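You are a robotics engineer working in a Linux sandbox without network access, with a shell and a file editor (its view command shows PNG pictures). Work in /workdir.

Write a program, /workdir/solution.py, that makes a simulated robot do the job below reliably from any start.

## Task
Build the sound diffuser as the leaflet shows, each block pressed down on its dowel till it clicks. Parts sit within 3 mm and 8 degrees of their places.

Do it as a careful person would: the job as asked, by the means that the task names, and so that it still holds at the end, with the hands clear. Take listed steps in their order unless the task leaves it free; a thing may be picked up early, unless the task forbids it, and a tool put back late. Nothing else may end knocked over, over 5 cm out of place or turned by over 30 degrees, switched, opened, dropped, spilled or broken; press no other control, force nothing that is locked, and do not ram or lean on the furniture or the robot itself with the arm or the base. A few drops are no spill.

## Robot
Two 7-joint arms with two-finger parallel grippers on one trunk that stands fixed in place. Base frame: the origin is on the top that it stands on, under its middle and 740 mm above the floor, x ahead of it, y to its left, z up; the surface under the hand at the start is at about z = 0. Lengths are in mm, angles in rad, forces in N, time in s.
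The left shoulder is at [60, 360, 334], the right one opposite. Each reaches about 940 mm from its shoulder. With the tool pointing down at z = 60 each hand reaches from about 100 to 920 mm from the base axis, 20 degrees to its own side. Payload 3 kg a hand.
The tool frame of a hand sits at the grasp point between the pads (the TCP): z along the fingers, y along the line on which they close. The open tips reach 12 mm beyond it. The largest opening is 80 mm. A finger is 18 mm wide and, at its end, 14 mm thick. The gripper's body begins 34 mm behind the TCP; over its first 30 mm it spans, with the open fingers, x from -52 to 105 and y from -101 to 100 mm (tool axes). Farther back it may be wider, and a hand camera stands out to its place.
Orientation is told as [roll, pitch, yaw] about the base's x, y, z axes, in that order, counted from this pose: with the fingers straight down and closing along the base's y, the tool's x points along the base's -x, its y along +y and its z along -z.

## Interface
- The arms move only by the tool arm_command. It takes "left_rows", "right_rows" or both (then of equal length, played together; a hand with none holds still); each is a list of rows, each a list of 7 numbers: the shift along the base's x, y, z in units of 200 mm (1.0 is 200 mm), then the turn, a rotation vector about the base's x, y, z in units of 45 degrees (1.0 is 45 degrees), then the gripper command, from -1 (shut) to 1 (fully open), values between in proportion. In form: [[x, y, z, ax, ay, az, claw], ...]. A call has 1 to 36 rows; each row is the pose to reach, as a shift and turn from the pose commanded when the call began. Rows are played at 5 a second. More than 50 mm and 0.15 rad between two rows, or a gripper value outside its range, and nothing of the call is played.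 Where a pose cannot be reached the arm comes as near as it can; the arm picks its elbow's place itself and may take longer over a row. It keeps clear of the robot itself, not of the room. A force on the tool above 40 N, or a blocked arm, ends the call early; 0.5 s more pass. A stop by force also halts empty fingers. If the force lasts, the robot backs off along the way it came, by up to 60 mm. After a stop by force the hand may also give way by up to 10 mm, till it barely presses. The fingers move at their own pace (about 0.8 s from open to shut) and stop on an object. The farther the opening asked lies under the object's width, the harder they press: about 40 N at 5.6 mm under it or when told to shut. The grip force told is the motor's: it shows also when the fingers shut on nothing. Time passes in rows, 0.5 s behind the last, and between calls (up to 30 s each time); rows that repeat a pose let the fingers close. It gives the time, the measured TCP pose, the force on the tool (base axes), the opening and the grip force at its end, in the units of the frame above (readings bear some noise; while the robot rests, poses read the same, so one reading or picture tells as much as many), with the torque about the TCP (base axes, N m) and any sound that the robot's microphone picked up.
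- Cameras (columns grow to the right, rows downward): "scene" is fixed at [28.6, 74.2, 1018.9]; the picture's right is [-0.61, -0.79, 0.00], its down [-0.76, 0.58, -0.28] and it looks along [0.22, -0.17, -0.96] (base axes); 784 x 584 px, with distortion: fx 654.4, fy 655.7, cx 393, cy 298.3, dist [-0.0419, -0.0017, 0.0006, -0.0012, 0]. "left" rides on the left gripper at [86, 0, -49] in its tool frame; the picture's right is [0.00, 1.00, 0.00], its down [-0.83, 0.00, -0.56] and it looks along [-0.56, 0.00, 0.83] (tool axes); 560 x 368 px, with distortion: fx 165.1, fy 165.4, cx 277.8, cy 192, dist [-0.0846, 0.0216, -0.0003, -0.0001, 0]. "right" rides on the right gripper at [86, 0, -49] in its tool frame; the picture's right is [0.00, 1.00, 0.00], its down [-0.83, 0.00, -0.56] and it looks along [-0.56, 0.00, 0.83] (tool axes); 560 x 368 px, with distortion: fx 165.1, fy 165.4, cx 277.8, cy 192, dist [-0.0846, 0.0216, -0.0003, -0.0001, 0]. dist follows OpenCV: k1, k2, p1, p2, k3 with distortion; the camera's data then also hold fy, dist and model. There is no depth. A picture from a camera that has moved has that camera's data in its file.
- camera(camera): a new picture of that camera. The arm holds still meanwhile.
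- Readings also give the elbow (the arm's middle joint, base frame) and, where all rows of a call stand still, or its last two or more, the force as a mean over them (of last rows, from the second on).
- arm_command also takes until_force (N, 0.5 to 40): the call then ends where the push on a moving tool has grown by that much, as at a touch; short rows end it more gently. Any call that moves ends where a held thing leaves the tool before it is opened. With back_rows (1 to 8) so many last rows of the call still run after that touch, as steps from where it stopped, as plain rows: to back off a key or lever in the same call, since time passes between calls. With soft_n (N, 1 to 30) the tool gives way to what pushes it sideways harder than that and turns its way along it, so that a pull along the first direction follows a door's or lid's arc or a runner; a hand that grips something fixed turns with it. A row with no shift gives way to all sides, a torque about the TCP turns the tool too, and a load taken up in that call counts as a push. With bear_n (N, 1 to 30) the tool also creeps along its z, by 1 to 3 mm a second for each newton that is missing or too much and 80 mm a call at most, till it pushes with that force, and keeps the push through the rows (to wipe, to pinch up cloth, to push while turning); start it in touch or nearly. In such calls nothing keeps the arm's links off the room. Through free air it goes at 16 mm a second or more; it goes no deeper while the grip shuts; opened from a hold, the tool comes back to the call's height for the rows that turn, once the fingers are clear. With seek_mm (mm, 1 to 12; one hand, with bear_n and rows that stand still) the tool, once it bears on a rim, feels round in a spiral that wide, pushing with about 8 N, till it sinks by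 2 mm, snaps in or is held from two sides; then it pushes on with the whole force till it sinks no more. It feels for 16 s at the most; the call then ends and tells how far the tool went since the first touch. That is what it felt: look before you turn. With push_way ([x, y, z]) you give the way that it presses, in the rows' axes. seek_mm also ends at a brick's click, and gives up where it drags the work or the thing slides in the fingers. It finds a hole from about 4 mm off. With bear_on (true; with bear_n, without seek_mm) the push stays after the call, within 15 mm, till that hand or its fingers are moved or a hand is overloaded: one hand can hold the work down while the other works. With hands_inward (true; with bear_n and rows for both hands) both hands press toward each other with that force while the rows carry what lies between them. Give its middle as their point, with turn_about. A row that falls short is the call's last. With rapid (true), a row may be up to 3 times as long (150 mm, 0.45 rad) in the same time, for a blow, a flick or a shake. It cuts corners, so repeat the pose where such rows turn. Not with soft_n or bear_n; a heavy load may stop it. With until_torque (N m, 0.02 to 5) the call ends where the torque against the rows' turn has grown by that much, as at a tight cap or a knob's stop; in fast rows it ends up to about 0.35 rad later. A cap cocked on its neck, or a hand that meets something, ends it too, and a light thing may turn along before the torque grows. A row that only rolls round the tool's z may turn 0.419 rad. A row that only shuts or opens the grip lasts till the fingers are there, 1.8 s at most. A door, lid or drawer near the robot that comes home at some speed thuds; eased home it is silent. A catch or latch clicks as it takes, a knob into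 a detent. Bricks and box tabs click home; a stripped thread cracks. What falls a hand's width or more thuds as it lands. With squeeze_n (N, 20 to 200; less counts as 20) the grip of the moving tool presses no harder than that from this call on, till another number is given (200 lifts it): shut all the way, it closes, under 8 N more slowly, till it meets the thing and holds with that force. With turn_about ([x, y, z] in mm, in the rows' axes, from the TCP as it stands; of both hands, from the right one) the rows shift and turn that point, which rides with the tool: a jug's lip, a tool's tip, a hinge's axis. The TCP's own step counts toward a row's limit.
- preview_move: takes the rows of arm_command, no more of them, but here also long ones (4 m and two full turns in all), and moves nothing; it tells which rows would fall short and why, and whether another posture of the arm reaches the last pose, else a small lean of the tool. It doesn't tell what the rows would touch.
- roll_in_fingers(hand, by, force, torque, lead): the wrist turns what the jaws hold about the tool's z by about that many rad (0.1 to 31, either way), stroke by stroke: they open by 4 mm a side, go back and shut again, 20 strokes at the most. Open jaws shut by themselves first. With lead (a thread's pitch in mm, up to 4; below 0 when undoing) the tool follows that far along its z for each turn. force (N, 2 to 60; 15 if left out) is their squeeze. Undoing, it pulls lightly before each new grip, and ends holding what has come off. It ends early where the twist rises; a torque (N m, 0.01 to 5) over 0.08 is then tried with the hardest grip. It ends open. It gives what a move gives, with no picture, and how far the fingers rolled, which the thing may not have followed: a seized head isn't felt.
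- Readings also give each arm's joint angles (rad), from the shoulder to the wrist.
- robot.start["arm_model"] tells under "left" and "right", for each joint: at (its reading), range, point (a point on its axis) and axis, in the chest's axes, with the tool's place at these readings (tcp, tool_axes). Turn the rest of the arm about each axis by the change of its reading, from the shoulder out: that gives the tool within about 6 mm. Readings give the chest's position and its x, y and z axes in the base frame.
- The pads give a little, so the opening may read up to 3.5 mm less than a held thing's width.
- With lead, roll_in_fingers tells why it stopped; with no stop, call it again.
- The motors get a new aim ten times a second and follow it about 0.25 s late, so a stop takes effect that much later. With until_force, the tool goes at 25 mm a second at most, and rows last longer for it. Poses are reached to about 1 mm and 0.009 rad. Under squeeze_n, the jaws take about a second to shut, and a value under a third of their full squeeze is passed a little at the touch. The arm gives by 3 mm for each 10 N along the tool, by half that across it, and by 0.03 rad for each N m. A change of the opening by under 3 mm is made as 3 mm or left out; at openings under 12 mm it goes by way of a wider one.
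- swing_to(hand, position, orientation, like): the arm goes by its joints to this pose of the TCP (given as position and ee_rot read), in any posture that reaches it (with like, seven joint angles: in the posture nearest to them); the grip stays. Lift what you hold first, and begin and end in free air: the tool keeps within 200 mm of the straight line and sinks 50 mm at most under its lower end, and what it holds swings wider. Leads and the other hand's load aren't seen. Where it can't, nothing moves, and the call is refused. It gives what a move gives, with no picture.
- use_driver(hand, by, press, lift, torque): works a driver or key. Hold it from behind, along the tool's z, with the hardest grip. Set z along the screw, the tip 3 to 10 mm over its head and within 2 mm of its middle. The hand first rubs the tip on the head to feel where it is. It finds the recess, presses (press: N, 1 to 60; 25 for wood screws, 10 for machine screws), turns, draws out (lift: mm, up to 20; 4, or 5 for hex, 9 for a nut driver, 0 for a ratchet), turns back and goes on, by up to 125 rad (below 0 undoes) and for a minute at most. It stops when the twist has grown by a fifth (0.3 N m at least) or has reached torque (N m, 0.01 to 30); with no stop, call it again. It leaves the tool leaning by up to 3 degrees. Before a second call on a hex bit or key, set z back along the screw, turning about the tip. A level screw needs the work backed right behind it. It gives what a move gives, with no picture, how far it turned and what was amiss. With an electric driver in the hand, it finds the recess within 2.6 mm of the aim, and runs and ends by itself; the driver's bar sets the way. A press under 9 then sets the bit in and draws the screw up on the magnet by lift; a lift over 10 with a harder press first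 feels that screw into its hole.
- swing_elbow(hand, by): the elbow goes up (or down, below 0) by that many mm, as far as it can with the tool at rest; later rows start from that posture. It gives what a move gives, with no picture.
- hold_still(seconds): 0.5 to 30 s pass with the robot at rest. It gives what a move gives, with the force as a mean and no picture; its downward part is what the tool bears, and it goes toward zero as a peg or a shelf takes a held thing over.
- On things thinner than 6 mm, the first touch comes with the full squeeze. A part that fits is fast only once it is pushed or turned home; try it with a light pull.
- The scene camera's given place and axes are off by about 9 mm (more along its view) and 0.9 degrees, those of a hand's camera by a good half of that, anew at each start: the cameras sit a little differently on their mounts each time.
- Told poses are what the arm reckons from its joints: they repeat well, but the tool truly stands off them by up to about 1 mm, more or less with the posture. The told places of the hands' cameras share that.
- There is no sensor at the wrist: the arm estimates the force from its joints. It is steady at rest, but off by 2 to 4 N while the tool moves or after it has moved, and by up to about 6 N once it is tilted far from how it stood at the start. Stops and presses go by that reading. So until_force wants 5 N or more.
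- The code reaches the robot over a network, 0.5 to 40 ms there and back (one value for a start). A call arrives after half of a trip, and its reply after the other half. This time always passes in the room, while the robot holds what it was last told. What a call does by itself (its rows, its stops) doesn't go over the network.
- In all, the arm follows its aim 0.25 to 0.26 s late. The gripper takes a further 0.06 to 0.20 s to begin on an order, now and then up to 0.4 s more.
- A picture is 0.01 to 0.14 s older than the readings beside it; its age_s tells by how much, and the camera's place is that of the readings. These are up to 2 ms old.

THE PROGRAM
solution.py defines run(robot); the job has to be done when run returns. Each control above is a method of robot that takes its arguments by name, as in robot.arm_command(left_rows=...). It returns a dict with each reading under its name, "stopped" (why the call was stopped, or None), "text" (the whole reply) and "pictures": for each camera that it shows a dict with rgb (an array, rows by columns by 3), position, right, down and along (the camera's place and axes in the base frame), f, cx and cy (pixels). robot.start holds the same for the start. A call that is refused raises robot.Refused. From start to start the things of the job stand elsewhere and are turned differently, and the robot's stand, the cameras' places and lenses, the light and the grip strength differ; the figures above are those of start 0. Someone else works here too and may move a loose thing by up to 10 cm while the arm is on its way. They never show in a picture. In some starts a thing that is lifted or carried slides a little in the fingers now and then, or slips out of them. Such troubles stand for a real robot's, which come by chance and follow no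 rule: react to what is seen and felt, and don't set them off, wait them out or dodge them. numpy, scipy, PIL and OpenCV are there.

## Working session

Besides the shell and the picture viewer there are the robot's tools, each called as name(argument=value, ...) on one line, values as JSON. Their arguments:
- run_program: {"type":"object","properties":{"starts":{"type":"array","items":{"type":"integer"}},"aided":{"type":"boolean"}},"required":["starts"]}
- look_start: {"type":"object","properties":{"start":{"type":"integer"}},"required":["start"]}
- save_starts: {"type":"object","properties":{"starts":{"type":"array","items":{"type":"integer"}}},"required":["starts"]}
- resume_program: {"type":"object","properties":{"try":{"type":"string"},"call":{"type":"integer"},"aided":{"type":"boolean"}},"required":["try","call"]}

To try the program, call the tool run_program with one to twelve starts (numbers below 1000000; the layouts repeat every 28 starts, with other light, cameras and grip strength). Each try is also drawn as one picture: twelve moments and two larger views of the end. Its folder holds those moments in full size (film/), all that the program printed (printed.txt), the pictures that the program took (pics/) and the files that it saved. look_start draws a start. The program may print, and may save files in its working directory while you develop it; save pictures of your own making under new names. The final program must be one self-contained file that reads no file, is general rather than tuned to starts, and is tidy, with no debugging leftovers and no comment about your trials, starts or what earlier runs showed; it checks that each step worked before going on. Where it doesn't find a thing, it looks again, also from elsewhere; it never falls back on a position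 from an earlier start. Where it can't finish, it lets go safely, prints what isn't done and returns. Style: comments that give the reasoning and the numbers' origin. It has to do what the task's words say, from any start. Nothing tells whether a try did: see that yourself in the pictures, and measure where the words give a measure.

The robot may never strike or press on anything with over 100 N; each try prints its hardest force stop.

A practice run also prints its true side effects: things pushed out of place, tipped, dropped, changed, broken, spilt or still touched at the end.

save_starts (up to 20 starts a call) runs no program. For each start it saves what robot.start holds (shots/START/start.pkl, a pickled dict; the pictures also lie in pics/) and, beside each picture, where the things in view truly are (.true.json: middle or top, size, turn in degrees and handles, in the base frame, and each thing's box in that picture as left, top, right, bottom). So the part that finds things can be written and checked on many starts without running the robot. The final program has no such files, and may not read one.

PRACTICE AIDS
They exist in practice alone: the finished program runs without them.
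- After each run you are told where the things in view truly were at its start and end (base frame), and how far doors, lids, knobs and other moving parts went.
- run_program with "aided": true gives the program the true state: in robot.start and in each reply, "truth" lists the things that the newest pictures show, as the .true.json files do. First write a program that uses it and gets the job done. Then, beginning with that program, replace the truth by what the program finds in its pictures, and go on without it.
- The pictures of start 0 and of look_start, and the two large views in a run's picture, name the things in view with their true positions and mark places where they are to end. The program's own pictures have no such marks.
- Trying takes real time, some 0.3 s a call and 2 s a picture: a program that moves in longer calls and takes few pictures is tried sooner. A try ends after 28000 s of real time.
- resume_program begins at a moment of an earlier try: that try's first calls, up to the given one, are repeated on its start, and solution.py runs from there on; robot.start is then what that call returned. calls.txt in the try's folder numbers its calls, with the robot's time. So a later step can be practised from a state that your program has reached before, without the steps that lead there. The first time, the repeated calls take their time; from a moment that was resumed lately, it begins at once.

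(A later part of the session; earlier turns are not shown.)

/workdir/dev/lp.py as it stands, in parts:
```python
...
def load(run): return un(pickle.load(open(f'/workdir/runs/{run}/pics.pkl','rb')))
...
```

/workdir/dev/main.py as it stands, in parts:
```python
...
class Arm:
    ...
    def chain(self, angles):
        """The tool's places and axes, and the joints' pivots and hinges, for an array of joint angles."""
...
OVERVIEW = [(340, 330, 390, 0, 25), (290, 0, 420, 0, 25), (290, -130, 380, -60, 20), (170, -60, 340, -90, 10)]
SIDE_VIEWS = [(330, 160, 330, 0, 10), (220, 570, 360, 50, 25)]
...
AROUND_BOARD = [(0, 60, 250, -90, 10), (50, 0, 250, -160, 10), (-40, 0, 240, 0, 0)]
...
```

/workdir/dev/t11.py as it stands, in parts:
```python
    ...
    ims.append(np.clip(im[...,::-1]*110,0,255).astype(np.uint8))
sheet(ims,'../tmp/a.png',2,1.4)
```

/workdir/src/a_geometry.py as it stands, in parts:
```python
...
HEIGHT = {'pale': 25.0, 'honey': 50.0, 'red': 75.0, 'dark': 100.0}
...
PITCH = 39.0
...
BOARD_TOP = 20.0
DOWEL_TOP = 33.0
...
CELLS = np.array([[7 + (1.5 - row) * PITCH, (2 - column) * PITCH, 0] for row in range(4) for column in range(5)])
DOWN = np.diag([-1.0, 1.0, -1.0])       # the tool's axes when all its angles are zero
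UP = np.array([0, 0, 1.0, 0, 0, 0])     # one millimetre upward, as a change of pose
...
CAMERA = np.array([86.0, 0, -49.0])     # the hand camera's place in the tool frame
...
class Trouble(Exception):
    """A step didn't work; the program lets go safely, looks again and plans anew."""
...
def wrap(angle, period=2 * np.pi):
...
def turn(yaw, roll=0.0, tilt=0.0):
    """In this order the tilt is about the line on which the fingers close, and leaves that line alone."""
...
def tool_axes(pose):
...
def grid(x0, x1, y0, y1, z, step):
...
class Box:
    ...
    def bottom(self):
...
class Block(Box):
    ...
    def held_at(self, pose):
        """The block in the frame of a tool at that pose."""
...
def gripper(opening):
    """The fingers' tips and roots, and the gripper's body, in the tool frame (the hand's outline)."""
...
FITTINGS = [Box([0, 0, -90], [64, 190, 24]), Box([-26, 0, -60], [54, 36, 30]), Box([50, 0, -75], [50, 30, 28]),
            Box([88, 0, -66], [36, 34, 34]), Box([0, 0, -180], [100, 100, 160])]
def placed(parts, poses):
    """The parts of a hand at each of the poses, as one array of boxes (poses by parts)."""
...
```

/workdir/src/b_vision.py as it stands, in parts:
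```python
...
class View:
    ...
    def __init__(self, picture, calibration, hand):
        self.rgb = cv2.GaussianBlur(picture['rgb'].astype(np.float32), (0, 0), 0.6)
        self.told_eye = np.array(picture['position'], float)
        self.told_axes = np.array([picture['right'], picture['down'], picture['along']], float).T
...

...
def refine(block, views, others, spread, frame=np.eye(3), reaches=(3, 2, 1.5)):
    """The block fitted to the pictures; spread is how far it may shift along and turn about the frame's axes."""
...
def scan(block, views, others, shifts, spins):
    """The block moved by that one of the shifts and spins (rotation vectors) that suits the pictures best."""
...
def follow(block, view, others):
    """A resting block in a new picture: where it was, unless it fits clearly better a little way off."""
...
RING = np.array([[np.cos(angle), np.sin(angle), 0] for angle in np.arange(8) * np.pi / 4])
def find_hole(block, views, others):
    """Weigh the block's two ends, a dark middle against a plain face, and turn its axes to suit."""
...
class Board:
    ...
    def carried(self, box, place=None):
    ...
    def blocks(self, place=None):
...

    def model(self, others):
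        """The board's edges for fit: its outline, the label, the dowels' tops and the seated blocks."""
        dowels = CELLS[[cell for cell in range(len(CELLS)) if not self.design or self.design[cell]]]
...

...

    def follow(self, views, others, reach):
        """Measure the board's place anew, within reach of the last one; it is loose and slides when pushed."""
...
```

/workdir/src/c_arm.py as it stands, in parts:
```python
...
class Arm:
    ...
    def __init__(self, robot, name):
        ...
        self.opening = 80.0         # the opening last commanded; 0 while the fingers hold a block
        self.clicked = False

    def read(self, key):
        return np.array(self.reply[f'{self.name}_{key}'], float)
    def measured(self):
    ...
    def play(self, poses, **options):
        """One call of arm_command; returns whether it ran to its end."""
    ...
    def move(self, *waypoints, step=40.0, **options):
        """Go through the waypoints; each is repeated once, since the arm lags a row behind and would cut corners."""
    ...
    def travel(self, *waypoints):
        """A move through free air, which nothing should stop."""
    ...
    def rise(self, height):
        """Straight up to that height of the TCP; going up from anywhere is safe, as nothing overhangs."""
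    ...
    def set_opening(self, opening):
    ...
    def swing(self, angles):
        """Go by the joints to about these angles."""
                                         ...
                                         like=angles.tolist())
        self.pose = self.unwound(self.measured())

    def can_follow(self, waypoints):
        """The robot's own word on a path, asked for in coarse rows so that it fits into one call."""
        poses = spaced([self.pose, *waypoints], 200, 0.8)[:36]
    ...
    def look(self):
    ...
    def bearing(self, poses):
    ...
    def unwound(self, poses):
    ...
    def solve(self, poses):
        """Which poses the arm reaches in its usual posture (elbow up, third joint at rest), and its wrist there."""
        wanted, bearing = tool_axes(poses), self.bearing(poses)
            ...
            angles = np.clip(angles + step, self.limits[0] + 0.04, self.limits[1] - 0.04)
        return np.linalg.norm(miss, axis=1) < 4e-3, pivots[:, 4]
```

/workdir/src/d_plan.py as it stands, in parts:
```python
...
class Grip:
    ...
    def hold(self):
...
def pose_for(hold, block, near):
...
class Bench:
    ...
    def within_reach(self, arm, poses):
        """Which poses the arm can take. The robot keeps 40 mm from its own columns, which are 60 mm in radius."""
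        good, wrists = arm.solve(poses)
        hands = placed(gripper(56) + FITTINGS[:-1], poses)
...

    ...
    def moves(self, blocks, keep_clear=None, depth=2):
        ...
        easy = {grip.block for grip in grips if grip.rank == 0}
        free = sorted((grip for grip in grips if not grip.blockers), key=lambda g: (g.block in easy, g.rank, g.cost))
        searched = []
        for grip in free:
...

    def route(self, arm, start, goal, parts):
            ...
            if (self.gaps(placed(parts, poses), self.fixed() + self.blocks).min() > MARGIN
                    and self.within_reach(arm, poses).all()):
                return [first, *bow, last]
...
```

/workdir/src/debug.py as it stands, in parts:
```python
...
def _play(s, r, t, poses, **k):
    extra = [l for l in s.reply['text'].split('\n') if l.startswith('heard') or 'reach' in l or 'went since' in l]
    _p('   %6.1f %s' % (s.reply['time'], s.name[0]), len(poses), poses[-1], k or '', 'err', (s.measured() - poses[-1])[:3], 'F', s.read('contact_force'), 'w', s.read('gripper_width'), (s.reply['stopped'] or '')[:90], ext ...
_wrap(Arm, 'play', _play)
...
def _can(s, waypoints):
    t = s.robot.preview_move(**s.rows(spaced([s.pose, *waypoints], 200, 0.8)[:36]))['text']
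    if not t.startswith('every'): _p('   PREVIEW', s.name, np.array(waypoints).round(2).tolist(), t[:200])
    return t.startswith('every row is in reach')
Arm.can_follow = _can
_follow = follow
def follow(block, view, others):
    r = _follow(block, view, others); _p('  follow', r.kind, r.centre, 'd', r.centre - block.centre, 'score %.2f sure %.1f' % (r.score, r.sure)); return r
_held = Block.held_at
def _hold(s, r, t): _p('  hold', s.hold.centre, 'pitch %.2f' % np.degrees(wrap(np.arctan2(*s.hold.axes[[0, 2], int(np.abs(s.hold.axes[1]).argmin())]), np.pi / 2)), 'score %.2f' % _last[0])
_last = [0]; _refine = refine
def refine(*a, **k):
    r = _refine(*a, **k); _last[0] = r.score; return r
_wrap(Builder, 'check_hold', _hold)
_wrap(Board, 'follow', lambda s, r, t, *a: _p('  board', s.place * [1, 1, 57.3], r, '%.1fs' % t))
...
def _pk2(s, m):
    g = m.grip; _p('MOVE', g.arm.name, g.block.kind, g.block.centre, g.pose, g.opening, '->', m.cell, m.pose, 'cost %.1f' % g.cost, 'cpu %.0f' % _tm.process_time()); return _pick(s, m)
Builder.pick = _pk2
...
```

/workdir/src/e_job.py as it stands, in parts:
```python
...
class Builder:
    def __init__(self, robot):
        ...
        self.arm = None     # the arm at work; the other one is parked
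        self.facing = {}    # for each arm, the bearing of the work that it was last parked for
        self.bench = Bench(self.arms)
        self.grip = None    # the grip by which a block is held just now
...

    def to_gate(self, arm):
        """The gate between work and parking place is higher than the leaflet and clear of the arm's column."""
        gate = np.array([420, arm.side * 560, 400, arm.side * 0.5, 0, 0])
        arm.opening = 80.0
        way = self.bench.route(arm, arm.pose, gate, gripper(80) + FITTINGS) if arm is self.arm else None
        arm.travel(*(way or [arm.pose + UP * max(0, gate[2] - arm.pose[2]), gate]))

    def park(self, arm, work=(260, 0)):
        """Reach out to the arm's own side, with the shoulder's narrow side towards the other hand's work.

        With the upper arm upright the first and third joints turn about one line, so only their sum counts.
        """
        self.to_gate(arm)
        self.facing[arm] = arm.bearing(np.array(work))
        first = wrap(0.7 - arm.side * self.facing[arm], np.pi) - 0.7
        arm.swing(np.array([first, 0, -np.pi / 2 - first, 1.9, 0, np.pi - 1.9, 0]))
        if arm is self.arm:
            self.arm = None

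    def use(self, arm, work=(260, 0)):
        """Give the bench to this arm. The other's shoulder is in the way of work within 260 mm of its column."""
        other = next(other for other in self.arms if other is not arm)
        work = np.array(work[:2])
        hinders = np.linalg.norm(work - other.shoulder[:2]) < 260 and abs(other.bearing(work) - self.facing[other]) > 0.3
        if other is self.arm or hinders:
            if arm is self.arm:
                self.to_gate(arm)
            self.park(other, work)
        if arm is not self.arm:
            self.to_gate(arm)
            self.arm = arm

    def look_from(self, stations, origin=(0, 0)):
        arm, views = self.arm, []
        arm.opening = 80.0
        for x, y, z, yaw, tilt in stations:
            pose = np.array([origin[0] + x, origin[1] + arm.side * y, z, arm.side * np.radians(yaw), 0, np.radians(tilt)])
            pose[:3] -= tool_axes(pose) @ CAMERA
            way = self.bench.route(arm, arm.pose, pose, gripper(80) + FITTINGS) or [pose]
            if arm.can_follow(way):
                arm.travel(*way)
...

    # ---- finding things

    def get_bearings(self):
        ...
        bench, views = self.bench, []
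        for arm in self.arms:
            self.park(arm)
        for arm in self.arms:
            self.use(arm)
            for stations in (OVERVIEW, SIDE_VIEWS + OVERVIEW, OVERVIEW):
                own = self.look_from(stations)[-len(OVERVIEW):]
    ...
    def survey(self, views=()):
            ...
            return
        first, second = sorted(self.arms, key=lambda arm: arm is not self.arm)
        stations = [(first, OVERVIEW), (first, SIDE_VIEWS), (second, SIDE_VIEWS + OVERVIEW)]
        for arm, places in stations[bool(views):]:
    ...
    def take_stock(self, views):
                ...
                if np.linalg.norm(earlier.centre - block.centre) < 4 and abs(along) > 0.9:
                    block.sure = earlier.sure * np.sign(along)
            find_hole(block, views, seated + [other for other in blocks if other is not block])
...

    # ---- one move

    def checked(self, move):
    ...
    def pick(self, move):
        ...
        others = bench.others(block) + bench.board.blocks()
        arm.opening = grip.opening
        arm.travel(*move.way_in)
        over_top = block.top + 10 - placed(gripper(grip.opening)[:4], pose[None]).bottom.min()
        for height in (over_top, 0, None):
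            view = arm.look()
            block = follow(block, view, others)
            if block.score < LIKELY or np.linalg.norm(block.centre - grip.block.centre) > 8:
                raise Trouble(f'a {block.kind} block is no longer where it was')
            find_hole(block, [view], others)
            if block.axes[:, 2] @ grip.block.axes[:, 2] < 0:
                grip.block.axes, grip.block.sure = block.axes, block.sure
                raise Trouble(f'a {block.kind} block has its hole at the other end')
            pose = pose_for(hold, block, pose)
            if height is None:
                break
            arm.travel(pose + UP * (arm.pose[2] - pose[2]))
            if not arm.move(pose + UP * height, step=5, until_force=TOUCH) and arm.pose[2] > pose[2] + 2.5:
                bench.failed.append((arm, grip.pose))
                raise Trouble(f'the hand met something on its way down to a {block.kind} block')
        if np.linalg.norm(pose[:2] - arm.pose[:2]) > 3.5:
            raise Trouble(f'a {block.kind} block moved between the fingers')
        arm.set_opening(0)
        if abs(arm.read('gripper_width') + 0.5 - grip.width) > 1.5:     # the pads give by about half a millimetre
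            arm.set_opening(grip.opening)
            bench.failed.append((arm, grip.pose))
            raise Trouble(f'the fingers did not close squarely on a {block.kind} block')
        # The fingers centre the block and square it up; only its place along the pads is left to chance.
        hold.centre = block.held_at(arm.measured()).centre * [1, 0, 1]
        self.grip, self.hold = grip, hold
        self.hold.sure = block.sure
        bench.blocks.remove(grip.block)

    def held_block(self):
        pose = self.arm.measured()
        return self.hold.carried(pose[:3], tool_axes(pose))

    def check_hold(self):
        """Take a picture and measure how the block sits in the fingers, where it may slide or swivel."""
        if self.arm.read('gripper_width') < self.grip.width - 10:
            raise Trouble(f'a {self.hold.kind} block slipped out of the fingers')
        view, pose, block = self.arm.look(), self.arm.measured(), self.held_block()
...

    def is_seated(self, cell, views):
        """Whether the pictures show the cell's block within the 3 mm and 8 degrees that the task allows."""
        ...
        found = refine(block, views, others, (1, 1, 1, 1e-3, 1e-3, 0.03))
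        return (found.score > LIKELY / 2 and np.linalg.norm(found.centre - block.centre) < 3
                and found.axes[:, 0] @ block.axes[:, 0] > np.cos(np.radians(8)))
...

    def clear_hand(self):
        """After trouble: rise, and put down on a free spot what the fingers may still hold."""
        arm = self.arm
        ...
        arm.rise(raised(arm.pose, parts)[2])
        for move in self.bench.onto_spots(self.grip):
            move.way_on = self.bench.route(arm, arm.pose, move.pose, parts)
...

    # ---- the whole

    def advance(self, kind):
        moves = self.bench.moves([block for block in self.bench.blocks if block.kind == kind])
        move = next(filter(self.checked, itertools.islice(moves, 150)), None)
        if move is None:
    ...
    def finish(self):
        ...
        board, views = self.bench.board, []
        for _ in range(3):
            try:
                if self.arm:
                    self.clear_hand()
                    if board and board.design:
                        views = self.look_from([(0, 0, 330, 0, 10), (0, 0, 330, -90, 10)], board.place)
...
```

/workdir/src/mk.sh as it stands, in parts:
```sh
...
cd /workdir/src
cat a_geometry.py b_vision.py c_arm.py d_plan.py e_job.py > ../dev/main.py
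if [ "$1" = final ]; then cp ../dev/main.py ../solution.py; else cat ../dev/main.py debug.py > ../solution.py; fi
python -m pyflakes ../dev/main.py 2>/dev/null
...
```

```bash
cd /workdir/src; python - <<'EOF'
from sub import sub
s=open('e_job.py').read()
def between(a,b): return s[s.index(a):s.index(b)]
sub('e_job.py',
between("    def to_gate(self, arm):","    # ---- finding things"),
'''    def to_gate(self, arm):
        """The gate between work and parking place is higher than the leaflet and clear of the arm's column."""
        gate = np.array([420, arm.side * 560, 400, arm.side * 0.5, 0, 0])
        arm.opening = 80.0
        if arm.facing is not None:      # by the joints, so that the work begins in the usual posture
            arm.swing(arm.solve(gate[None])[1][0])
            arm.facing = None
        else:
            way = self.bench.route(arm, arm.pose, gate, gripper(80) + FITTINGS) if arm is self.arm else None
            arm.travel(*(way or [arm.pose + UP * max(0, gate[2] - arm.pose[2]), gate]))

    def park(self, arm, work=(260, 0)):
        """Reach out to the arm's own side, with the shoulder's narrow side towards the other hand's work."""
        if arm.facing is None:
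            self.to_gate(arm)
        facing = arm.bearing(np.array(work))
        # The first joint points at the work or away from it, whichever is nearer to the arm's own side. The
        # upper arm leans away from the work, and the third joint turns the forearm out to the side.
        first = wrap(0.7 - arm.side * facing, np.pi) - 0.7
        lean, third = -0.4 * np.cos(first + arm.side * facing), -np.pi / 2 - first
        arm.swing(np.array([first, lean, third, 1.85 - lean * np.cos(third), 0, 1.3, 0]))
        arm.facing = facing
        if arm is self.arm:
            self.arm = None

    def use(self, arm, work=(260, 0)):
        """Give the bench to this arm. The other's shoulder is in the way of work within 260 mm of its column."""
        other = next(other for other in self.arms if other is not arm)
        work = np.array(work[:2])
        if other.facing is None or (np.linalg.norm(work - other.shoulder[:2]) < 260
                                    and abs(other.bearing(work) - other.facing) > 0.3):
            self.park(other, work)
        if arm is not self.arm:
            self.to_gate(arm)
            self.arm = arm

    def look_from(self, stations, origin=(0, 0)):
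        arm, views = self.arm, []
        arm.opening = 80.0
        for x, y, z, yaw, tilt in stations:
            pose = np.array([origin[0] + x, origin[1] + arm.side * y, z, arm.side * np.radians(yaw), 0, np.radians(tilt)])
            pose[:3] -= tool_axes(pose) @ CAMERA
            way = self.bench.route(arm, arm.pose, pose, gripper(80) + FITTINGS)
            if way and arm.can_follow(way):
                arm.travel(*way)
                views.append(arm.look())
        return views

''',
"""        self.facing = {}    # for each arm, the bearing of the work that it was last parked for
""","",
"""        for arm in self.arms:
            self.park(arm)
        for arm in self.arms:
            self.use(arm)
            for stations in""","""        for arm in self.arms:
            self.use(arm)
            for stations in""",
"block.sure = earlier.sure * np.sign(along)","block.sure = min(earlier.sure, 2) * np.sign(along)",
"""    # ---- one move
""",'''    def look_for_hole(self, block):
        """Look at the ends of a lying block till it is clear which of them has the hole."""
        others = self.bench.others(block) + self.bench.board.blocks()
        ends = [block.centre + 160 * end * block.axes[:, 2] for end in (1, -1)]
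        for arm, (x, y, _), yaw in itertools.product(self.by_turns(), ends, (0, -90)):
            if block.sure >= 1:
                return
            self.use(arm)
            for view in self.look_from([(x, arm.side * y, 230, yaw, 25)]):
                seen = follow(block, view, others)
                find_hole(seen, [view], others)
                block.axes, block.sure = seen.axes, seen.sure

    # ---- one move
''',
"""        first, second = sorted(self.arms, key=lambda arm: arm is not self.arm)
""","""        first, second = self.by_turns()
""",
"""    def look_from(self, stations""","""    def by_turns(self):
        return sorted(self.arms, key=lambda arm: arm is not self.arm)

    def look_from(self, stations""",
between("        arm.opening = grip.opening\n        arm.travel(*move.way_in)","    def is_seated(self"),
'''        arm.opening = grip.opening
        bench.failed.append((arm, pose))    # till it has worked
        arm.travel(*move.way_in)
        over_top = block.top + 10 - placed(gripper(grip.opening)[:4], pose[None]).bottom.min()
        for height in (over_top, 0, None):
            block = follow(block, arm.look(), others)
            if block.score < LIKELY or np.linalg.norm(block.centre - grip.block.centre) > 8:
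                raise Trouble(f'a {block.kind} block is no longer where it was')
            pose = pose_for(hold, block, pose)
            if height is None:
                break
            arm.travel(pose + UP * (arm.pose[2] - pose[2]))
            if not arm.move(pose + UP * height, step=5, until_force=TOUCH) and arm.pose[2] > pose[2] + 2.5:
                raise Trouble(f'the hand met something on its way down to a {block.kind} block')
        if np.linalg.norm(pose[:2] - arm.pose[:2]) > 3.5:
            raise Trouble(f'a {block.kind} block moved between the fingers')
        arm.set_opening(0)
        if abs(arm.read('gripper_width') + 0.5 - grip.width) > 1.5:     # the pads give by about half a millimetre
            arm.set_opening(grip.opening)
            raise Trouble(f'the fingers did not close squarely on a {block.kind} block')
        # The fingers centre the block and square it up; only its place along the pads is left to chance.
        hold.centre = block.held_at(arm.measured()).centre * [1, 0, 1]
        self.grip, self.hold = grip, hold
        bench.blocks.remove(grip.block)
        bench.failed.pop()

    def held_block(self):
        pose = self.arm.measured()
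        return self.hold.carried(pose[:3], tool_axes(pose))

    def check_hold(self):
        """Take a picture and measure how the block sits in the fingers, where it may slide or swivel."""
        if self.arm.read('gripper_width') < self.grip.width - 10:
            raise Trouble(f'a {self.hold.kind} block slipped out of the fingers')
        view, pose, block = self.arm.look(), self.arm.measured(), self.held_block()
        axes = tool_axes(pose)
        shifts = grid(-16, 17, -16, 17, 0, 1.5).reshape(-1, 3)[:, [0, 2, 1]] @ axes.T
        spins = np.outer(np.arange(-8, 9) * 0.04, axes[:, 1])
        stayed = refine(block, [view], [], (1, 0.7, 1, 0.003, 0.008, 0.003), axes)
        slid = refine(scan(block, [view], [], shifts, spins), [view], [], (2, 0.7, 2, 0.003, 0.04, 0.003), axes)
        found = slid if slid.score > stayed.score + 0.1 else stayed
        if found.score > LIKELY:
            self.hold = found.held_at(pose)
        return view

    def let_go(self, opening):
        """Open, and rise clear. Returns the block as it should now stand."""
        block = self.held_block()
        self.arm.set_opening(opening)
        self.grip = self.hold = None
        self.arm.rise(raised(self.arm.pose, gripper(80) + FITTINGS)[2])
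        return block

    def put_down(self, move):
        arm, bench = self.arm, self.bench
        target = move.grip.hold.carried(move.pose[:3], tool_axes(move.pose))
        bench.failed.append((arm, move.pose))   # till it has worked
        clear = arm.move(move.pose + UP * 30, step=5, until_force=TOUCH)
        self.check_hold()
        pose = pose_for(self.hold, target, move.pose)
        if clear:   # the last leg aims below the bench and ends at the touch
            arm.travel(pose + UP * (arm.pose[2] - pose[2]))
            arm.move(pose - UP * 8, step=2.5, until_force=TOUCH)
        if not -6 < self.held_block().bottom < 8:   # a tray's floor is at 4 mm, its rim at 12
            raise Trouble(f'a {target.kind} block found no flat place to stand')
        bench.failed.pop()
        target.centre = self.let_go(move.grip.width + 16).centre
        block = follow(target, arm.look(), bench.blocks + bench.board.blocks())
        if block.score < LIKELY:
            raise Trouble(f'a {block.kind} block did not stay where it was put')
        bench.blocks.append(block)

    def aim(self, move):
        """The tool's pose with the block on its seat, from one picture of both the block and the board."""
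        board = self.bench.board
        view = self.check_hold()
        if not board.follow([view], self.bench.blocks + [self.held_block()], 6):
            board.follow([view], self.bench.blocks + [self.held_block()], 105)
            raise Trouble('the board is no longer where it was')
        seat = board.block(move.cell)
        sideways = move.grip.hold.carried(move.pose[:3], tool_axes(move.pose)).axes[:, 0] @ seat.axes
        seat.axes = seat.axes @ turn(np.round(np.arctan2(sideways[1], sideways[0]) / (np.pi / 2)) * np.pi / 2)
        return pose_for(self.hold, seat, move.pose)

    def push(self, force):
        """Push straight down up to that force. Returns how far the block then stands above the board."""
        self.arm.move(self.arm.pose - UP * (self.held_block().bottom - BOARD_TOP + 14), step=2.5, until_force=force)
        return self.held_block().bottom - BOARD_TOP

    def insert(self, move):
        """Lower the block between its neighbours onto the dowel, and press till it clicks."""
        arm, board = self.arm, self.bench.board
        dowel = DOWEL_TOP - BOARD_TOP
        way = [np.r_[0.7 * away, height + past, 0, 0, 0] for height, away in board.rims(move.cell) for past in (5, -3)]
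        way += [UP * (dowel + 5), UP * -4]
        self.bench.failed.append((arm, move.pose))  # till it has worked
        seat = self.aim(move)
        arm.travel(seat + way[0] + UP * (arm.pose[2] - seat[2] - way[0][2]))
        arm.move(seat + way[0] + 3 * UP, step=5, until_force=TOUCH)
        arm.clicked = False
        for attempt in range(7):
            # If it didn't go in, the aim is off by more than the picture shows: try round about.
            seat = self.aim(move) + np.r_[0.8 * RING[3 * attempt % 8] * (attempt > 0), 0, 0, 0]
            arm.travel(seat + way[0])
            arm.move(*(seat + offset for offset in way[1:]), step=2.5, until_force=12)
            short = self.held_block().bottom - BOARD_TOP
            if short > dowel + 4 and attempt > 1:       # again on a neighbour's rim: feel for the gap
                arm.play(np.tile(arm.pose, (3, 1)), bear_n=14, seek_mm=3, push_way=[0, 0, -1])
                short = self.push(12)
            if 5 < short < dowel + 4:                   # on the dowel's chamfer it may just need another push
                short = self.push(16)
            if 5 < short < dowel + 4:                   # on its tip: feel for the hole
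                arm.play(np.tile(arm.pose, (3, 1)), bear_n=16, seek_mm=3, push_way=[0, 0, -1])
                short = self.held_block().bottom - BOARD_TOP
            for force in (26, 34):                      # the catch takes at 20 to 30 N
                if short <= 5 and not arm.clicked:
                    self.push(force)
            if arm.clicked:
                break
            arm.rise(seat[2] + way[0][2])
        else:
            raise Trouble(f'a {self.hold.kind} block would not go down on its dowel')
        self.bench.failed.pop()
        block = self.let_go(move.grip.width + 4)
        board.seated.add(move.cell)
        view = arm.look()
        board.follow([view], self.bench.blocks, 10)
        if not self.is_seated(move.cell, [view]):
            board.seated.remove(move.cell)
            raise Trouble(f'a {block.kind} block is not on its dowel after the click')

''',
between("        for move in self.bench.onto_spots(self.grip):","    # ---- the whole"),
'''        for move in self.bench.onto_spots(self.grip) * (not at_once):
            move.way_on = self.bench.route(arm, arm.pose, move.pose, parts)
            if move.way_on and arm.can_follow([*move.way_on, move.pose]):
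                self.carry(move)
                return
        arm.move(arm.pose - UP * self.held_block().bottom, step=3, until_force=TOUCH)
        self.let_go(self.grip.width + 8)

''',
"""    def clear_hand(self):
        \"\"\"After trouble: rise, and put down on a free spot what the fingers may still hold.\"\"\"""",
"""    def clear_hand(self, at_once=False):
        \"\"\"After trouble: rise, and put down what the fingers may still hold, on a free spot or at once.\"\"\"""",
"""        moves = self.bench.moves([block for block in self.bench.blocks if block.kind == kind])
""","""        blocks = [block for block in self.bench.blocks if block.kind == kind]
        for block in blocks:
            if abs(block.axes[2, 2]) < 0.5:
                self.look_for_hole(block)
        moves = self.bench.moves(blocks)
""",
"""        for _ in range(3):
            try:
                if self.arm:
                    self.clear_hand()
""","""        for attempt in range(4):
            try:
                if self.arm:
                    self.clear_hand(at_once=attempt > 1)
""",
"return (found.score > LIKELY / 2 and","return (found.score > LIKELY and")
sub('b_vision.py',"""    def model(self, others):
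""",'''    def rims(self, cell):
        """For each height of the blocks beside the cell, tallest first: that height and the way away from them."""
        ways = {}
        for other in self.seated:
            away = turn(self.place[2]) @ (CELLS[cell] - CELLS[other]) / PITCH
            if np.linalg.norm(away) < 1.5:
                height = HEIGHT[self.design[other]]
                ways[height] = ways.get(height, 0) + away[:2] * (np.linalg.norm(away) < 1.1)    # corners don't count
        return sorted(ways.items(), reverse=True)

    def model(self, others):
''')
sub('c_arm.py',"""        self.clicked = False

""","""        self.clicked = False        # whether a click was heard since this was last reset
        self.facing = None          # while the arm is parked, the bearing of the work that it is parked for

""",
'''(elbow up, third joint at rest), and its wrist there."""''','''(elbow up, third joint at rest), and how."""''',
"return np.linalg.norm(miss, axis=1) < 4e-3, pivots[:, 4]","return np.linalg.norm(miss, axis=1) < 4e-3, angles, pivots[:, 4]",
"""        self.pose = self.unwound(self.measured())
""","""        self.pose = self.unwound(self.measured())
        if self.reply['stopped']:
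            raise Trouble(f'the {self.name} arm stopped in its swing ({self.reply["stopped"]})')
""")
sub('d_plan.py',"good, wrists = arm.solve(poses)","good, _, wrists = arm.solve(poses)",
"""        free = sorted((grip for grip in grips if not grip.blockers), key=lambda g: (g.block in easy, g.rank, g.cost))
""","""        free = sorted((grip for grip in grips if not grip.blockers),    # and changing arms takes time
                      key=lambda g: (g.block in easy, g.rank, g.cost + 2 * (g.arm.facing is not None)))
""",
"""                    and self.within_reach(arm, poses).all()):""","""                    and self.within_reach(arm, poses[2:]).all()):    # where the hand stands, it can stand""")
s=open('debug.py').read()
s=s.replace("Arm.can_follow = _can","""Arm.can_follow = _can
_lg = Builder.let_go
def _let(s, opening):
    if s.arm.clicked and opening < 45:
        b = s.held_block(); v = s.arm.look(); ax = tool_axes(s.arm.measured()); bd = _cp.deepcopy(s.bench.board)
        f = _refine(b, [v], [], (1, 0.7, 1, 0.003, 0.008, 0.003), ax); _bf(bd, [v], s.bench.blocks + [f], 10); c = _M[0].cell
        flat = turn(s.arm.pose[3]) @ DOWN
        _p('  BIAS', s.arm.name, b.kind, 'tilt %.2f' % s.arm.pose[5], 'kin', (b.centre - bd.block(c).centre) @ flat, 'pic', (f.centre - bd.block(c).centre) @ flat, '%.2f' % f.score)
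    return _lg(s, opening)
Builder.let_go = _let; _bf = Board.follow; _M = [None]""").replace("    g = m.grip; _p('MOVE'","    _M[0] = m; g = m.grip; _p('MOVE'").replace("'score %.2f' % _last[0])\n_last","'score %.2f' % s.hold.score)\n_last")
s=s.replace("'err', (s.measured() - poses[-1])[:3],","'err', (s.measured() - poses[-1])[:4] * [1, 1, 1, 57.3],").replace("(s.reply['stopped'] or '')[:90]","(s.reply['stopped'] or '')[11:90].replace('the force on the tool changed by as much as was asked; the c', 'F').replace(' hand', '')")
s=s.replace("np.array(waypoints).round(2).tolist(), t[:200])","np.array(waypoints).round(2).tolist(), s.read('joint angles'), t[25:200])")
open('debug.py','w').write(s)
EOF
./mk.sh; cat ../dev/o4.py; sed -n 1,40p ../dev/o1.py
```

```text
from o1 import *
def dry(s):
    B=Builder(Fake); b=B.bench; b.board,b.leaflet,b.blocks,b.spots,hubs=pickle.load(open(f'../data/bench/{s}.pkl','rb'))
    for a,h in zip(B.arms,hubs): a.hub=h; a.can_follow=lambda w:True
    def use(arm,work=None):
        if arm is not B.arm: B.arm=arm; arm.pose=np.array([420,arm.side*560,400,arm.side*.5,0,0]); use.n+=1
    use.n=0; B.use=use; txt=[]; t0=time.time(); n=0
    for kind in HEIGHT:
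        while b.board.open_cells(kind) and n<28:
            t=time.time(); n+=1
            m=next(filter(B.checked,itertools.islice(b.moves([x for x in b.blocks if x.kind==kind]),150)),None)
            if m is None: pickle.dump((b.board,b.leaflet,b.blocks,b.spots,kind),open(f'../data/stuck{s}.pkl','wb')); print(s,'STUCK',kind,[x.centre for x in b.blocks if x.kind==kind],' '.join(txt),flush=True); return
            g=m.grip; b.blocks.remove(g.block); d='%s%s(%d,%d)%d'%(g.arm.name[0].upper(),g.block.kind[0],*g.block.centre[:2],round(np.degrees(g.pose[5])))
            if m.cell is None:
                b.blocks.append(g.hold.carried(m.pose[:3],tool_axes(m.pose))); txt.append(d+'>(%d,%d)%d%s'%(*b.blocks[-1].centre[:2],round(np.degrees(m.pose[5])),'' if g.upright else 'L'))
            else:
                b.board.seated.add(m.cell)
                if abs(g.pose[5])>.1 or V: txt.append(d)
            g.arm.pose=m.way_on[-1]
    print(s,n,'sw',use.n,'%ds'%(time.time()-t0),' '.join(txt),flush=True)
V=len(sys.argv)==2
for s in map(int,sys.argv[1:]): dry(s)
import sys,time,pickle,os
os.environ['OMP_NUM_THREADS']=os.environ['OPENBLAS_NUM_THREADS']='1'
from main import *; from data import *
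cv2.setNumThreads(1)
np.set_printoptions(precision=1,suppress=True,linewidth=170)
class Fake:
    class Refused(Exception): pass
    start=pickle.load(open('/workdir/shots/0/start.pkl','rb'))
def mkview(l,arm):
    arm.reply=l['read']; pose=arm.measured()
    return View(l['pic'],arm.calibration,[p.carried(pose[:3],tool_axes(pose)) for p in gripper(80)])
def setup(s):
    B=Builder(Fake); L=log(s); views=[]; t=[time.time()]
    for k,arm in enumerate(B.arms):
        own=[mkview(L[8*k+i],arm) for i in range(1,8)]
        count,place=max((find_dowels(v) for v in own[1:4]),key=lambda f:f[0])
        place=calibrate(own[1:],place); views+=own
        arm.reply=L[8*(1-k)+3]['read']; arm.hub=arm.chain(arm.read('joint angles')[None])[3][0,1]
    t.append(time.time())
    B.bench.board=Board(place); lf=read_leaflet(views); t.append(time.time())
    ok=B.suits_dowels(lf[0],views); B.bench.board.design,B.bench.leaflet=lf[0],[lf[1]]
    full=B.take_stock(views); extra=''
    if not full: 
        views+=[mkview(L[8*k],a) for k,a in enumerate(B.arms)]; full=B.take_stock(views); extra='EXTRA'
    t.append(time.time())
    d=''.join((k or '-')[0] for k in lf[0]); T=full_truth(s); err=[]
    for k,c,y,tl in T:
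        e=min([np.linalg.norm(b.centre-c) for b in B.bench.blocks if b.kind==k] or [99]); err.append(e)
    bl=B.bench.blocks
    print(s,d=='hdprhr-hdpprd-rdhphd',ok,full,extra,len(bl),'err %.1f'%max(err),'minscore',*['%.2f'%min([b.score for b in bl if b.kind==k] or [0]) for k in HEIGHT],'sure',np.array([b.sure*(1 if b.axes[2,2]>-.5 else -1) for b in bl if abs(b.axes[2,2])<.5]),'%.1f'%min(b.sure*b.axes[2,2] for b in bl if abs(b.axes[2,2])>.5),len(B.bench.spots),np.diff(t),flush=True)
    return B,views
if __name__=='__main__':
  os.makedirs('../data/bench',exist_ok=True)
  for s in map(int,sys.argv[1:]):
    B,views=setup(s); pickle.dump((B.bench.board,B.bench.leaflet,B.bench.blocks,B.bench.spots,[a.hub for a in B.arms]),open(f'../data/bench/{s}.pkl','wb'))
    v=views[1]; im=cv2.resize(v.rgb,None,fx=2,fy=2)[...,::-1].clip(0,255).astype(np.uint8).copy()
    for b in B.bench.blocks+B.bench.leaflet+[B.bench.board.slab()]:
        p=b.edges(3)[0]
        for u in v.project(p[v.sees(p,[b])])*2+.5: cv2.circle(im,tuple(u.astype(int).tolist()),0,(0,255,0))
    for u in v.project(B.bench.spots)*2: cv2.circle(im,tuple(u.astype(int).tolist()),2,(255,0,255),-1)
```

```bash
cd /workdir/dev; sed -i 's/a.hub=h; a.can_follow=lambda w:True/a.can_follow=lambda w:True; a.facing=0/; s/if arm is not B.arm: B.arm=arm;/if arm is not B.arm: B.arms[0].facing=B.arms[1].facing=0; arm.facing=None; B.arm=arm;/' o4.py; python - <<'EOF'
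from o1 import *
for s in (0,2,22,19,5):
  B=Builder(Fake); b=B.bench; bd,lf,bl,sp,_=pickle.load(open(f'../data/bench/{s}.pkl','rb'))
  for known in (0,1):
    if known: b.board,b.leaflet,b.blocks=bd,lf,bl
    for arm in B.arms:
        out=[]
        arm.pose=np.array([420,arm.side*560,400,arm.side*.5,0,0])
        for st,o in [(x,(0,0)) for x in OVERVIEW]+[(x,bd.place) for x in AROUND_BOARD]+[(x,(0,0)) for x in SIDE_VIEWS+OVERVIEW[:1]]+[(x,bd.place) for x in [(0, 0, 330, 0, 10), (0, 0, 330, -90, 10)]]+[((x,y,330,yaw,25),(0,0)) for x,y,yaw in ((300, 0, -90), (300, -150, -120), (330, 100, -60))]:
            x,y,z,yaw,tilt=st
            pose = np.array([o[0] + x, o[1] + arm.side * y, z, arm.side * np.radians(yaw), 0, np.radians(tilt)]); pose[:3] -= tool_axes(pose) @ CAMERA
            w=b.route(arm,arm.pose,pose,gripper(80)+FITTINGS); out.append(len(w) if w else 'X' if b.within_reach(arm,pose[None])[0] else 'R')
            if w: arm.pose=w[-1]
        print(s,known,arm.name,*out)
for arm in B.arms:
    print(arm.solve(np.array([[420,arm.side*560,400,arm.side*.5,0,0]]))[:2])
    for facing in np.arange(-2,2.1,.5):
        first = wrap(0.7 - arm.side * facing, np.pi) - 0.7
        lean, third = -0.4 * np.cos(first + arm.side * facing), -np.pi / 2 - first
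        q=np.array([first, lean, third, 1.85 - lean * np.cos(third), 0, 1.3, 0]); t,ax,pv,_=arm.chain(q[None]); print(facing,q,t[0],ax[0][:,2],pv[0,3])
EOF
```

```text
0 0 right 2 2 2 2 2 2 2 2 2 2 2 2 2 2 2
0 0 left 2 2 2 2 2 2 2 2 2 2 2 2 2 2 2
0 1 right 2 2 2 2 2 2 2 2 2 2 2 2 2 2 2
0 1 left 2 2 2 2 2 2 2 2 2 2 2 2 2 2 2
2 0 right 2 2 2 2 2 2 2 2 2 2 2 2 2 2 2
2 0 left 2 2 2 2 2 2 2 2 2 2 2 2 2 2 2
2 1 right 2 2 2 2 2 2 2 2 2 2 2 2 2 2 2
2 1 left 2 2 2 2 2 2 2 2 2 2 2 2 2 2 2
22 0 right 2 2 2 2 2 2 2 2 2 2 2 2 2 2 2
22 0 left 2 2 2 2 2 2 2 2 2 2 2 2 2 2 2
22 1 right 2 2 2 2 2 2 2 2 2 2 2 2 2 2 2
22 1 left 2 2 2 2 2 2 2 2 2 2 2 2 2 2 2
19 0 right 2 2 2 2 2 2 2 2 2 2 2 2 2 2 2
19 0 left 2 2 2 2 2 2 2 2 2 2 2 2 2 2 2
19 1 right 2 2 2 2 2 2 2 2 2 2 2 2 2 2 2
19 1 left 2 2 2 2 2 2 2 2 2 2 2 2 2 2 2
5 0 right 2 2 2 2 2 2 2 2 2 2 2 2 2 2 2
5 0 left 2 2 2 2 2 2 2 2 2 2 2 2 2 2 2
5 1 right 2 2 2 2 2 2 2 2 2 2 2 2 2 2 2
5 1 left 2 2 2 2 2 2 2 2 2 2 2 2 2 2 2
(array([ True]), array([[-0.5, -0.5,  0. ,  2.4,  0. ,  1.2, -0. ]]))
-2.0 [-2.  -0.4  0.4  2.2  0.   1.3  0. ] [  61.5 -802.7  424.7] [-0.2  0.  -1. ] [ 113.8 -325.2  654.3]
-1.5 [-1.5 -0.4 -0.1  2.2  0.   1.3  0. ] [  60.  -791.3  423.1] [ 0.  0. -1.] [  51.  -313.2  657.2]
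-1.0 [-1.  -0.4 -0.6  2.2  0.   1.3  0. ] [  56.9 -811.5  425.6] [ 0.2  0.  -1. ] [  -9.3 -334.3  652.1]
-0.5 [-0.5 -0.4 -1.1  2.   0.   1.3  0. ] [  44.9 -858.9  424.1] [ 0.3  0.  -0.9] [ -50.6 -381.9  640.5]
0.0 [ 0.  -0.4 -1.6  1.9  0.   1.3  0. ] [  28.2 -920.6  409.4] [ 0.4  0.  -0.9] [ -63.  -442.4  625.1]
0.5 [ 0.5 -0.4 -2.1  1.7  0.   1.3  0. ] [  19.3 -978.7  385.9] [ 0.3  0.  -0.9] [ -45.2 -499.9  609.7]
1.0 [-2.1  0.4  0.6  1.5  0.   1.3  0. ] [   28.7 -1019.8   366.6] [ 0.2  0.  -1. ] [  -3.5 -541.4  598. ]
1.5 [-1.6  0.4  0.1  1.5  0.   1.3  0. ] [   55.5 -1036.9   358.8] [ 0.  0. -1.] [  51.8 -558.7  593. ]
2.0 [-1.1  0.4 -0.4  1.5  0.   1.3  0. ] [   85.  -1027.3   363.1] [-0.2  0.  -1. ] [ 108.8 -549.   595.9]
(array([ True]), array([[-0.5, -0.5,  0. ,  2.4,  0. ,  1.2, -0. ]]))
-2.0 [-1.1  0.4 -0.4  1.5  0.   1.3  0. ] [  85.5 1027.4  363.1] [-0.2 -0.  -1. ] [109.1 549.  595.9]
-1.5 [-1.6  0.4  0.1  1.5  0.   1.3  0. ] [  56.  1037.   358.8] [ 0. -0. -1.] [ 52.1 558.8 593.1]
-1.0 [-2.1  0.4  0.6  1.5  0.   1.3  0. ] [  29.2 1019.9  366.6] [ 0.2 -0.  -1. ] [ -3.3 541.5 598.1]
-0.5 [ 0.5 -0.4 -2.1  1.7  0.   1.3  0. ] [ 19.8 978.8 385.8] [ 0.3 -0.  -0.9] [-45.  500.  609.7]
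0.0 [ 0.  -0.4 -1.6  1.9  0.   1.3  0. ] [ 28.7 920.6 409.3] [ 0.4 -0.  -0.9] [-62.8 442.5 625.1]
0.5 [-0.5 -0.4 -1.1  2.   0.   1.3  0. ] [ 45.4 859.  424. ] [ 0.3 -0.  -0.9] [-50.4 382.  640.5]
1.0 [-1.  -0.4 -0.6  2.2  0.   1.3  0. ] [ 57.3 811.6 425.4] [ 0.2 -0.  -1. ] [ -9.2 334.4 652.1]
1.5 [-1.5 -0.4 -0.1  2.2  0.   1.3  0. ] [ 60.4 791.4 422.9] [ 0. -0. -1.] [ 51.1 313.3 657.1]
2.0 [-2.  -0.4  0.4  2.2  0.   1.3  0. ] [ 61.9 802.8 424.6] [-0.2 -0.  -1. ] [113.9 325.2 654.3]
```

```bash
cd /workdir/dev; python - <<'EOF'
from o1 import *
sys.path.insert(0,'../tmp'); from sheet import sheet
L=log(0)
for i,l in enumerate(L): print(i,np.round(l['pic']['position']),np.round(l['pic']['along'],2))
ims=[]
for s in range(28):
    L=log(s)
    for i in (8,):
        im=L[i]['pic']['rgb'][...,::-1].copy(); cv2.putText(im,str(s),(5,30),0,1,(0,255,0),2); ims.append(im)
sheet(ims,'../tmp/a.png',6,.58,.7)
EOF
```

```text
0 [ 219. -569.  358.] [ 0.1 -0.1 -1. ]
1 [ 340. -329.  389.] [ 0.2 -0.  -1. ]
2 [290.   1. 419.] [ 0.2 -0.  -1. ]
3 [290. 130. 378.] [ 0.1  0.2 -1. ]
4 [170.  60. 339.] [ 0.   0.4 -0.9]
5 [ 256. -131.  248.] [ 0.   0.4 -0.9]
6 [306. -71. 249.] [-0.4  0.1 -0.9]
7 [216. -70. 239.] [ 0.6 -0.  -0.8]
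8 [220. 571. 360.] [ 0.1  0.1 -1. ]
9 [340. 330. 390.] [ 0.2 -0.  -1. ]
10 [289.   0. 420.] [ 0.2 -0.  -1. ]
11 [ 290. -129.  380.] [ 0.1 -0.2 -1. ]
12 [170. -59. 340.] [-0.  -0.4 -0.9]
13 [255. -10. 250.] [-0.  -0.4 -0.9]
14 [306. -70. 250.] [-0.4 -0.1 -0.9]
15 [216. -71. 240.] [ 0.6  0.  -0.8]
16 [  29.   74. 1019.] [ 0.2 -0.2 -1. ]
```

View /workdir/tmp/a.png

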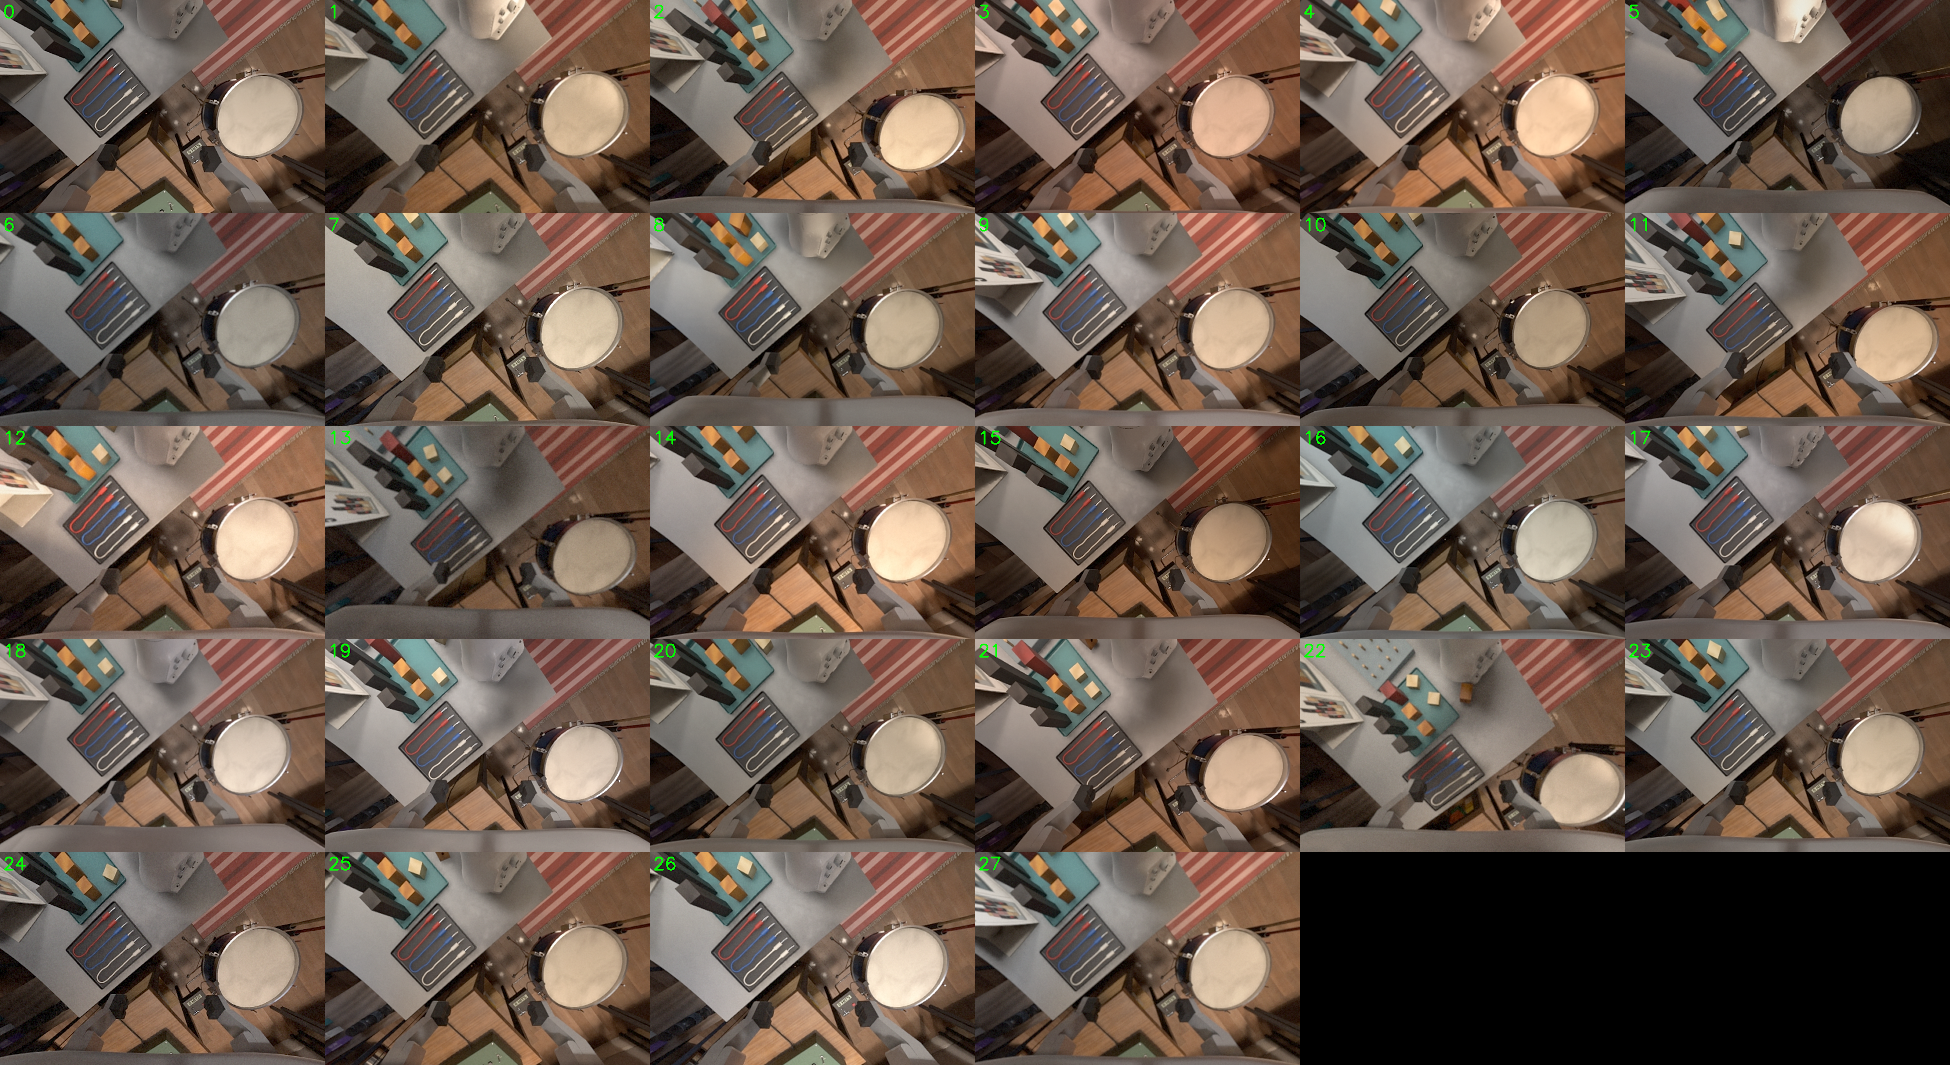

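```bash
cd /workdir/dev; python - <<'EOF'
from o1 import *
sys.path.insert(0,'../tmp'); from sheet import sheet
import lp
ims=[log(s)[0]['pic']['rgb'][...,::-1].copy() for s in (0,22)]
L=lp.load('016_start0'); ims+=[L[i]['pic']['rgb'][...,::-1].copy() for i in (90,17)]
sheet(ims,'../tmp/a.png',2,1.3,.6)
EOF
```

```text
(no output)
```

View /workdir/tmp/a.png

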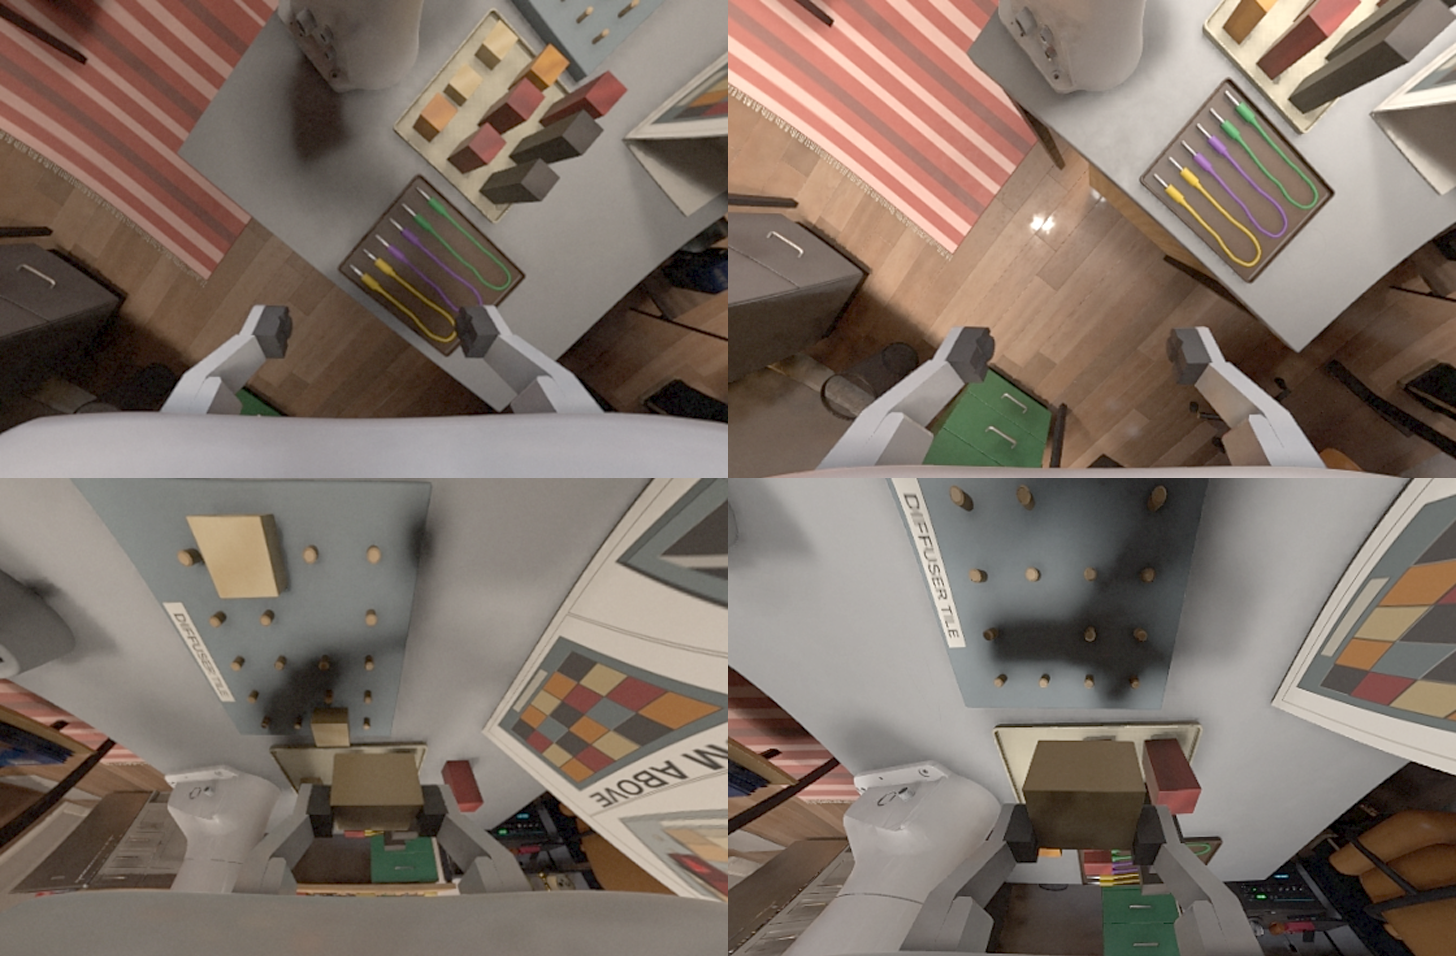

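```bash
cd /workdir/src; ./mk.sh
```

```text
(no output)
```

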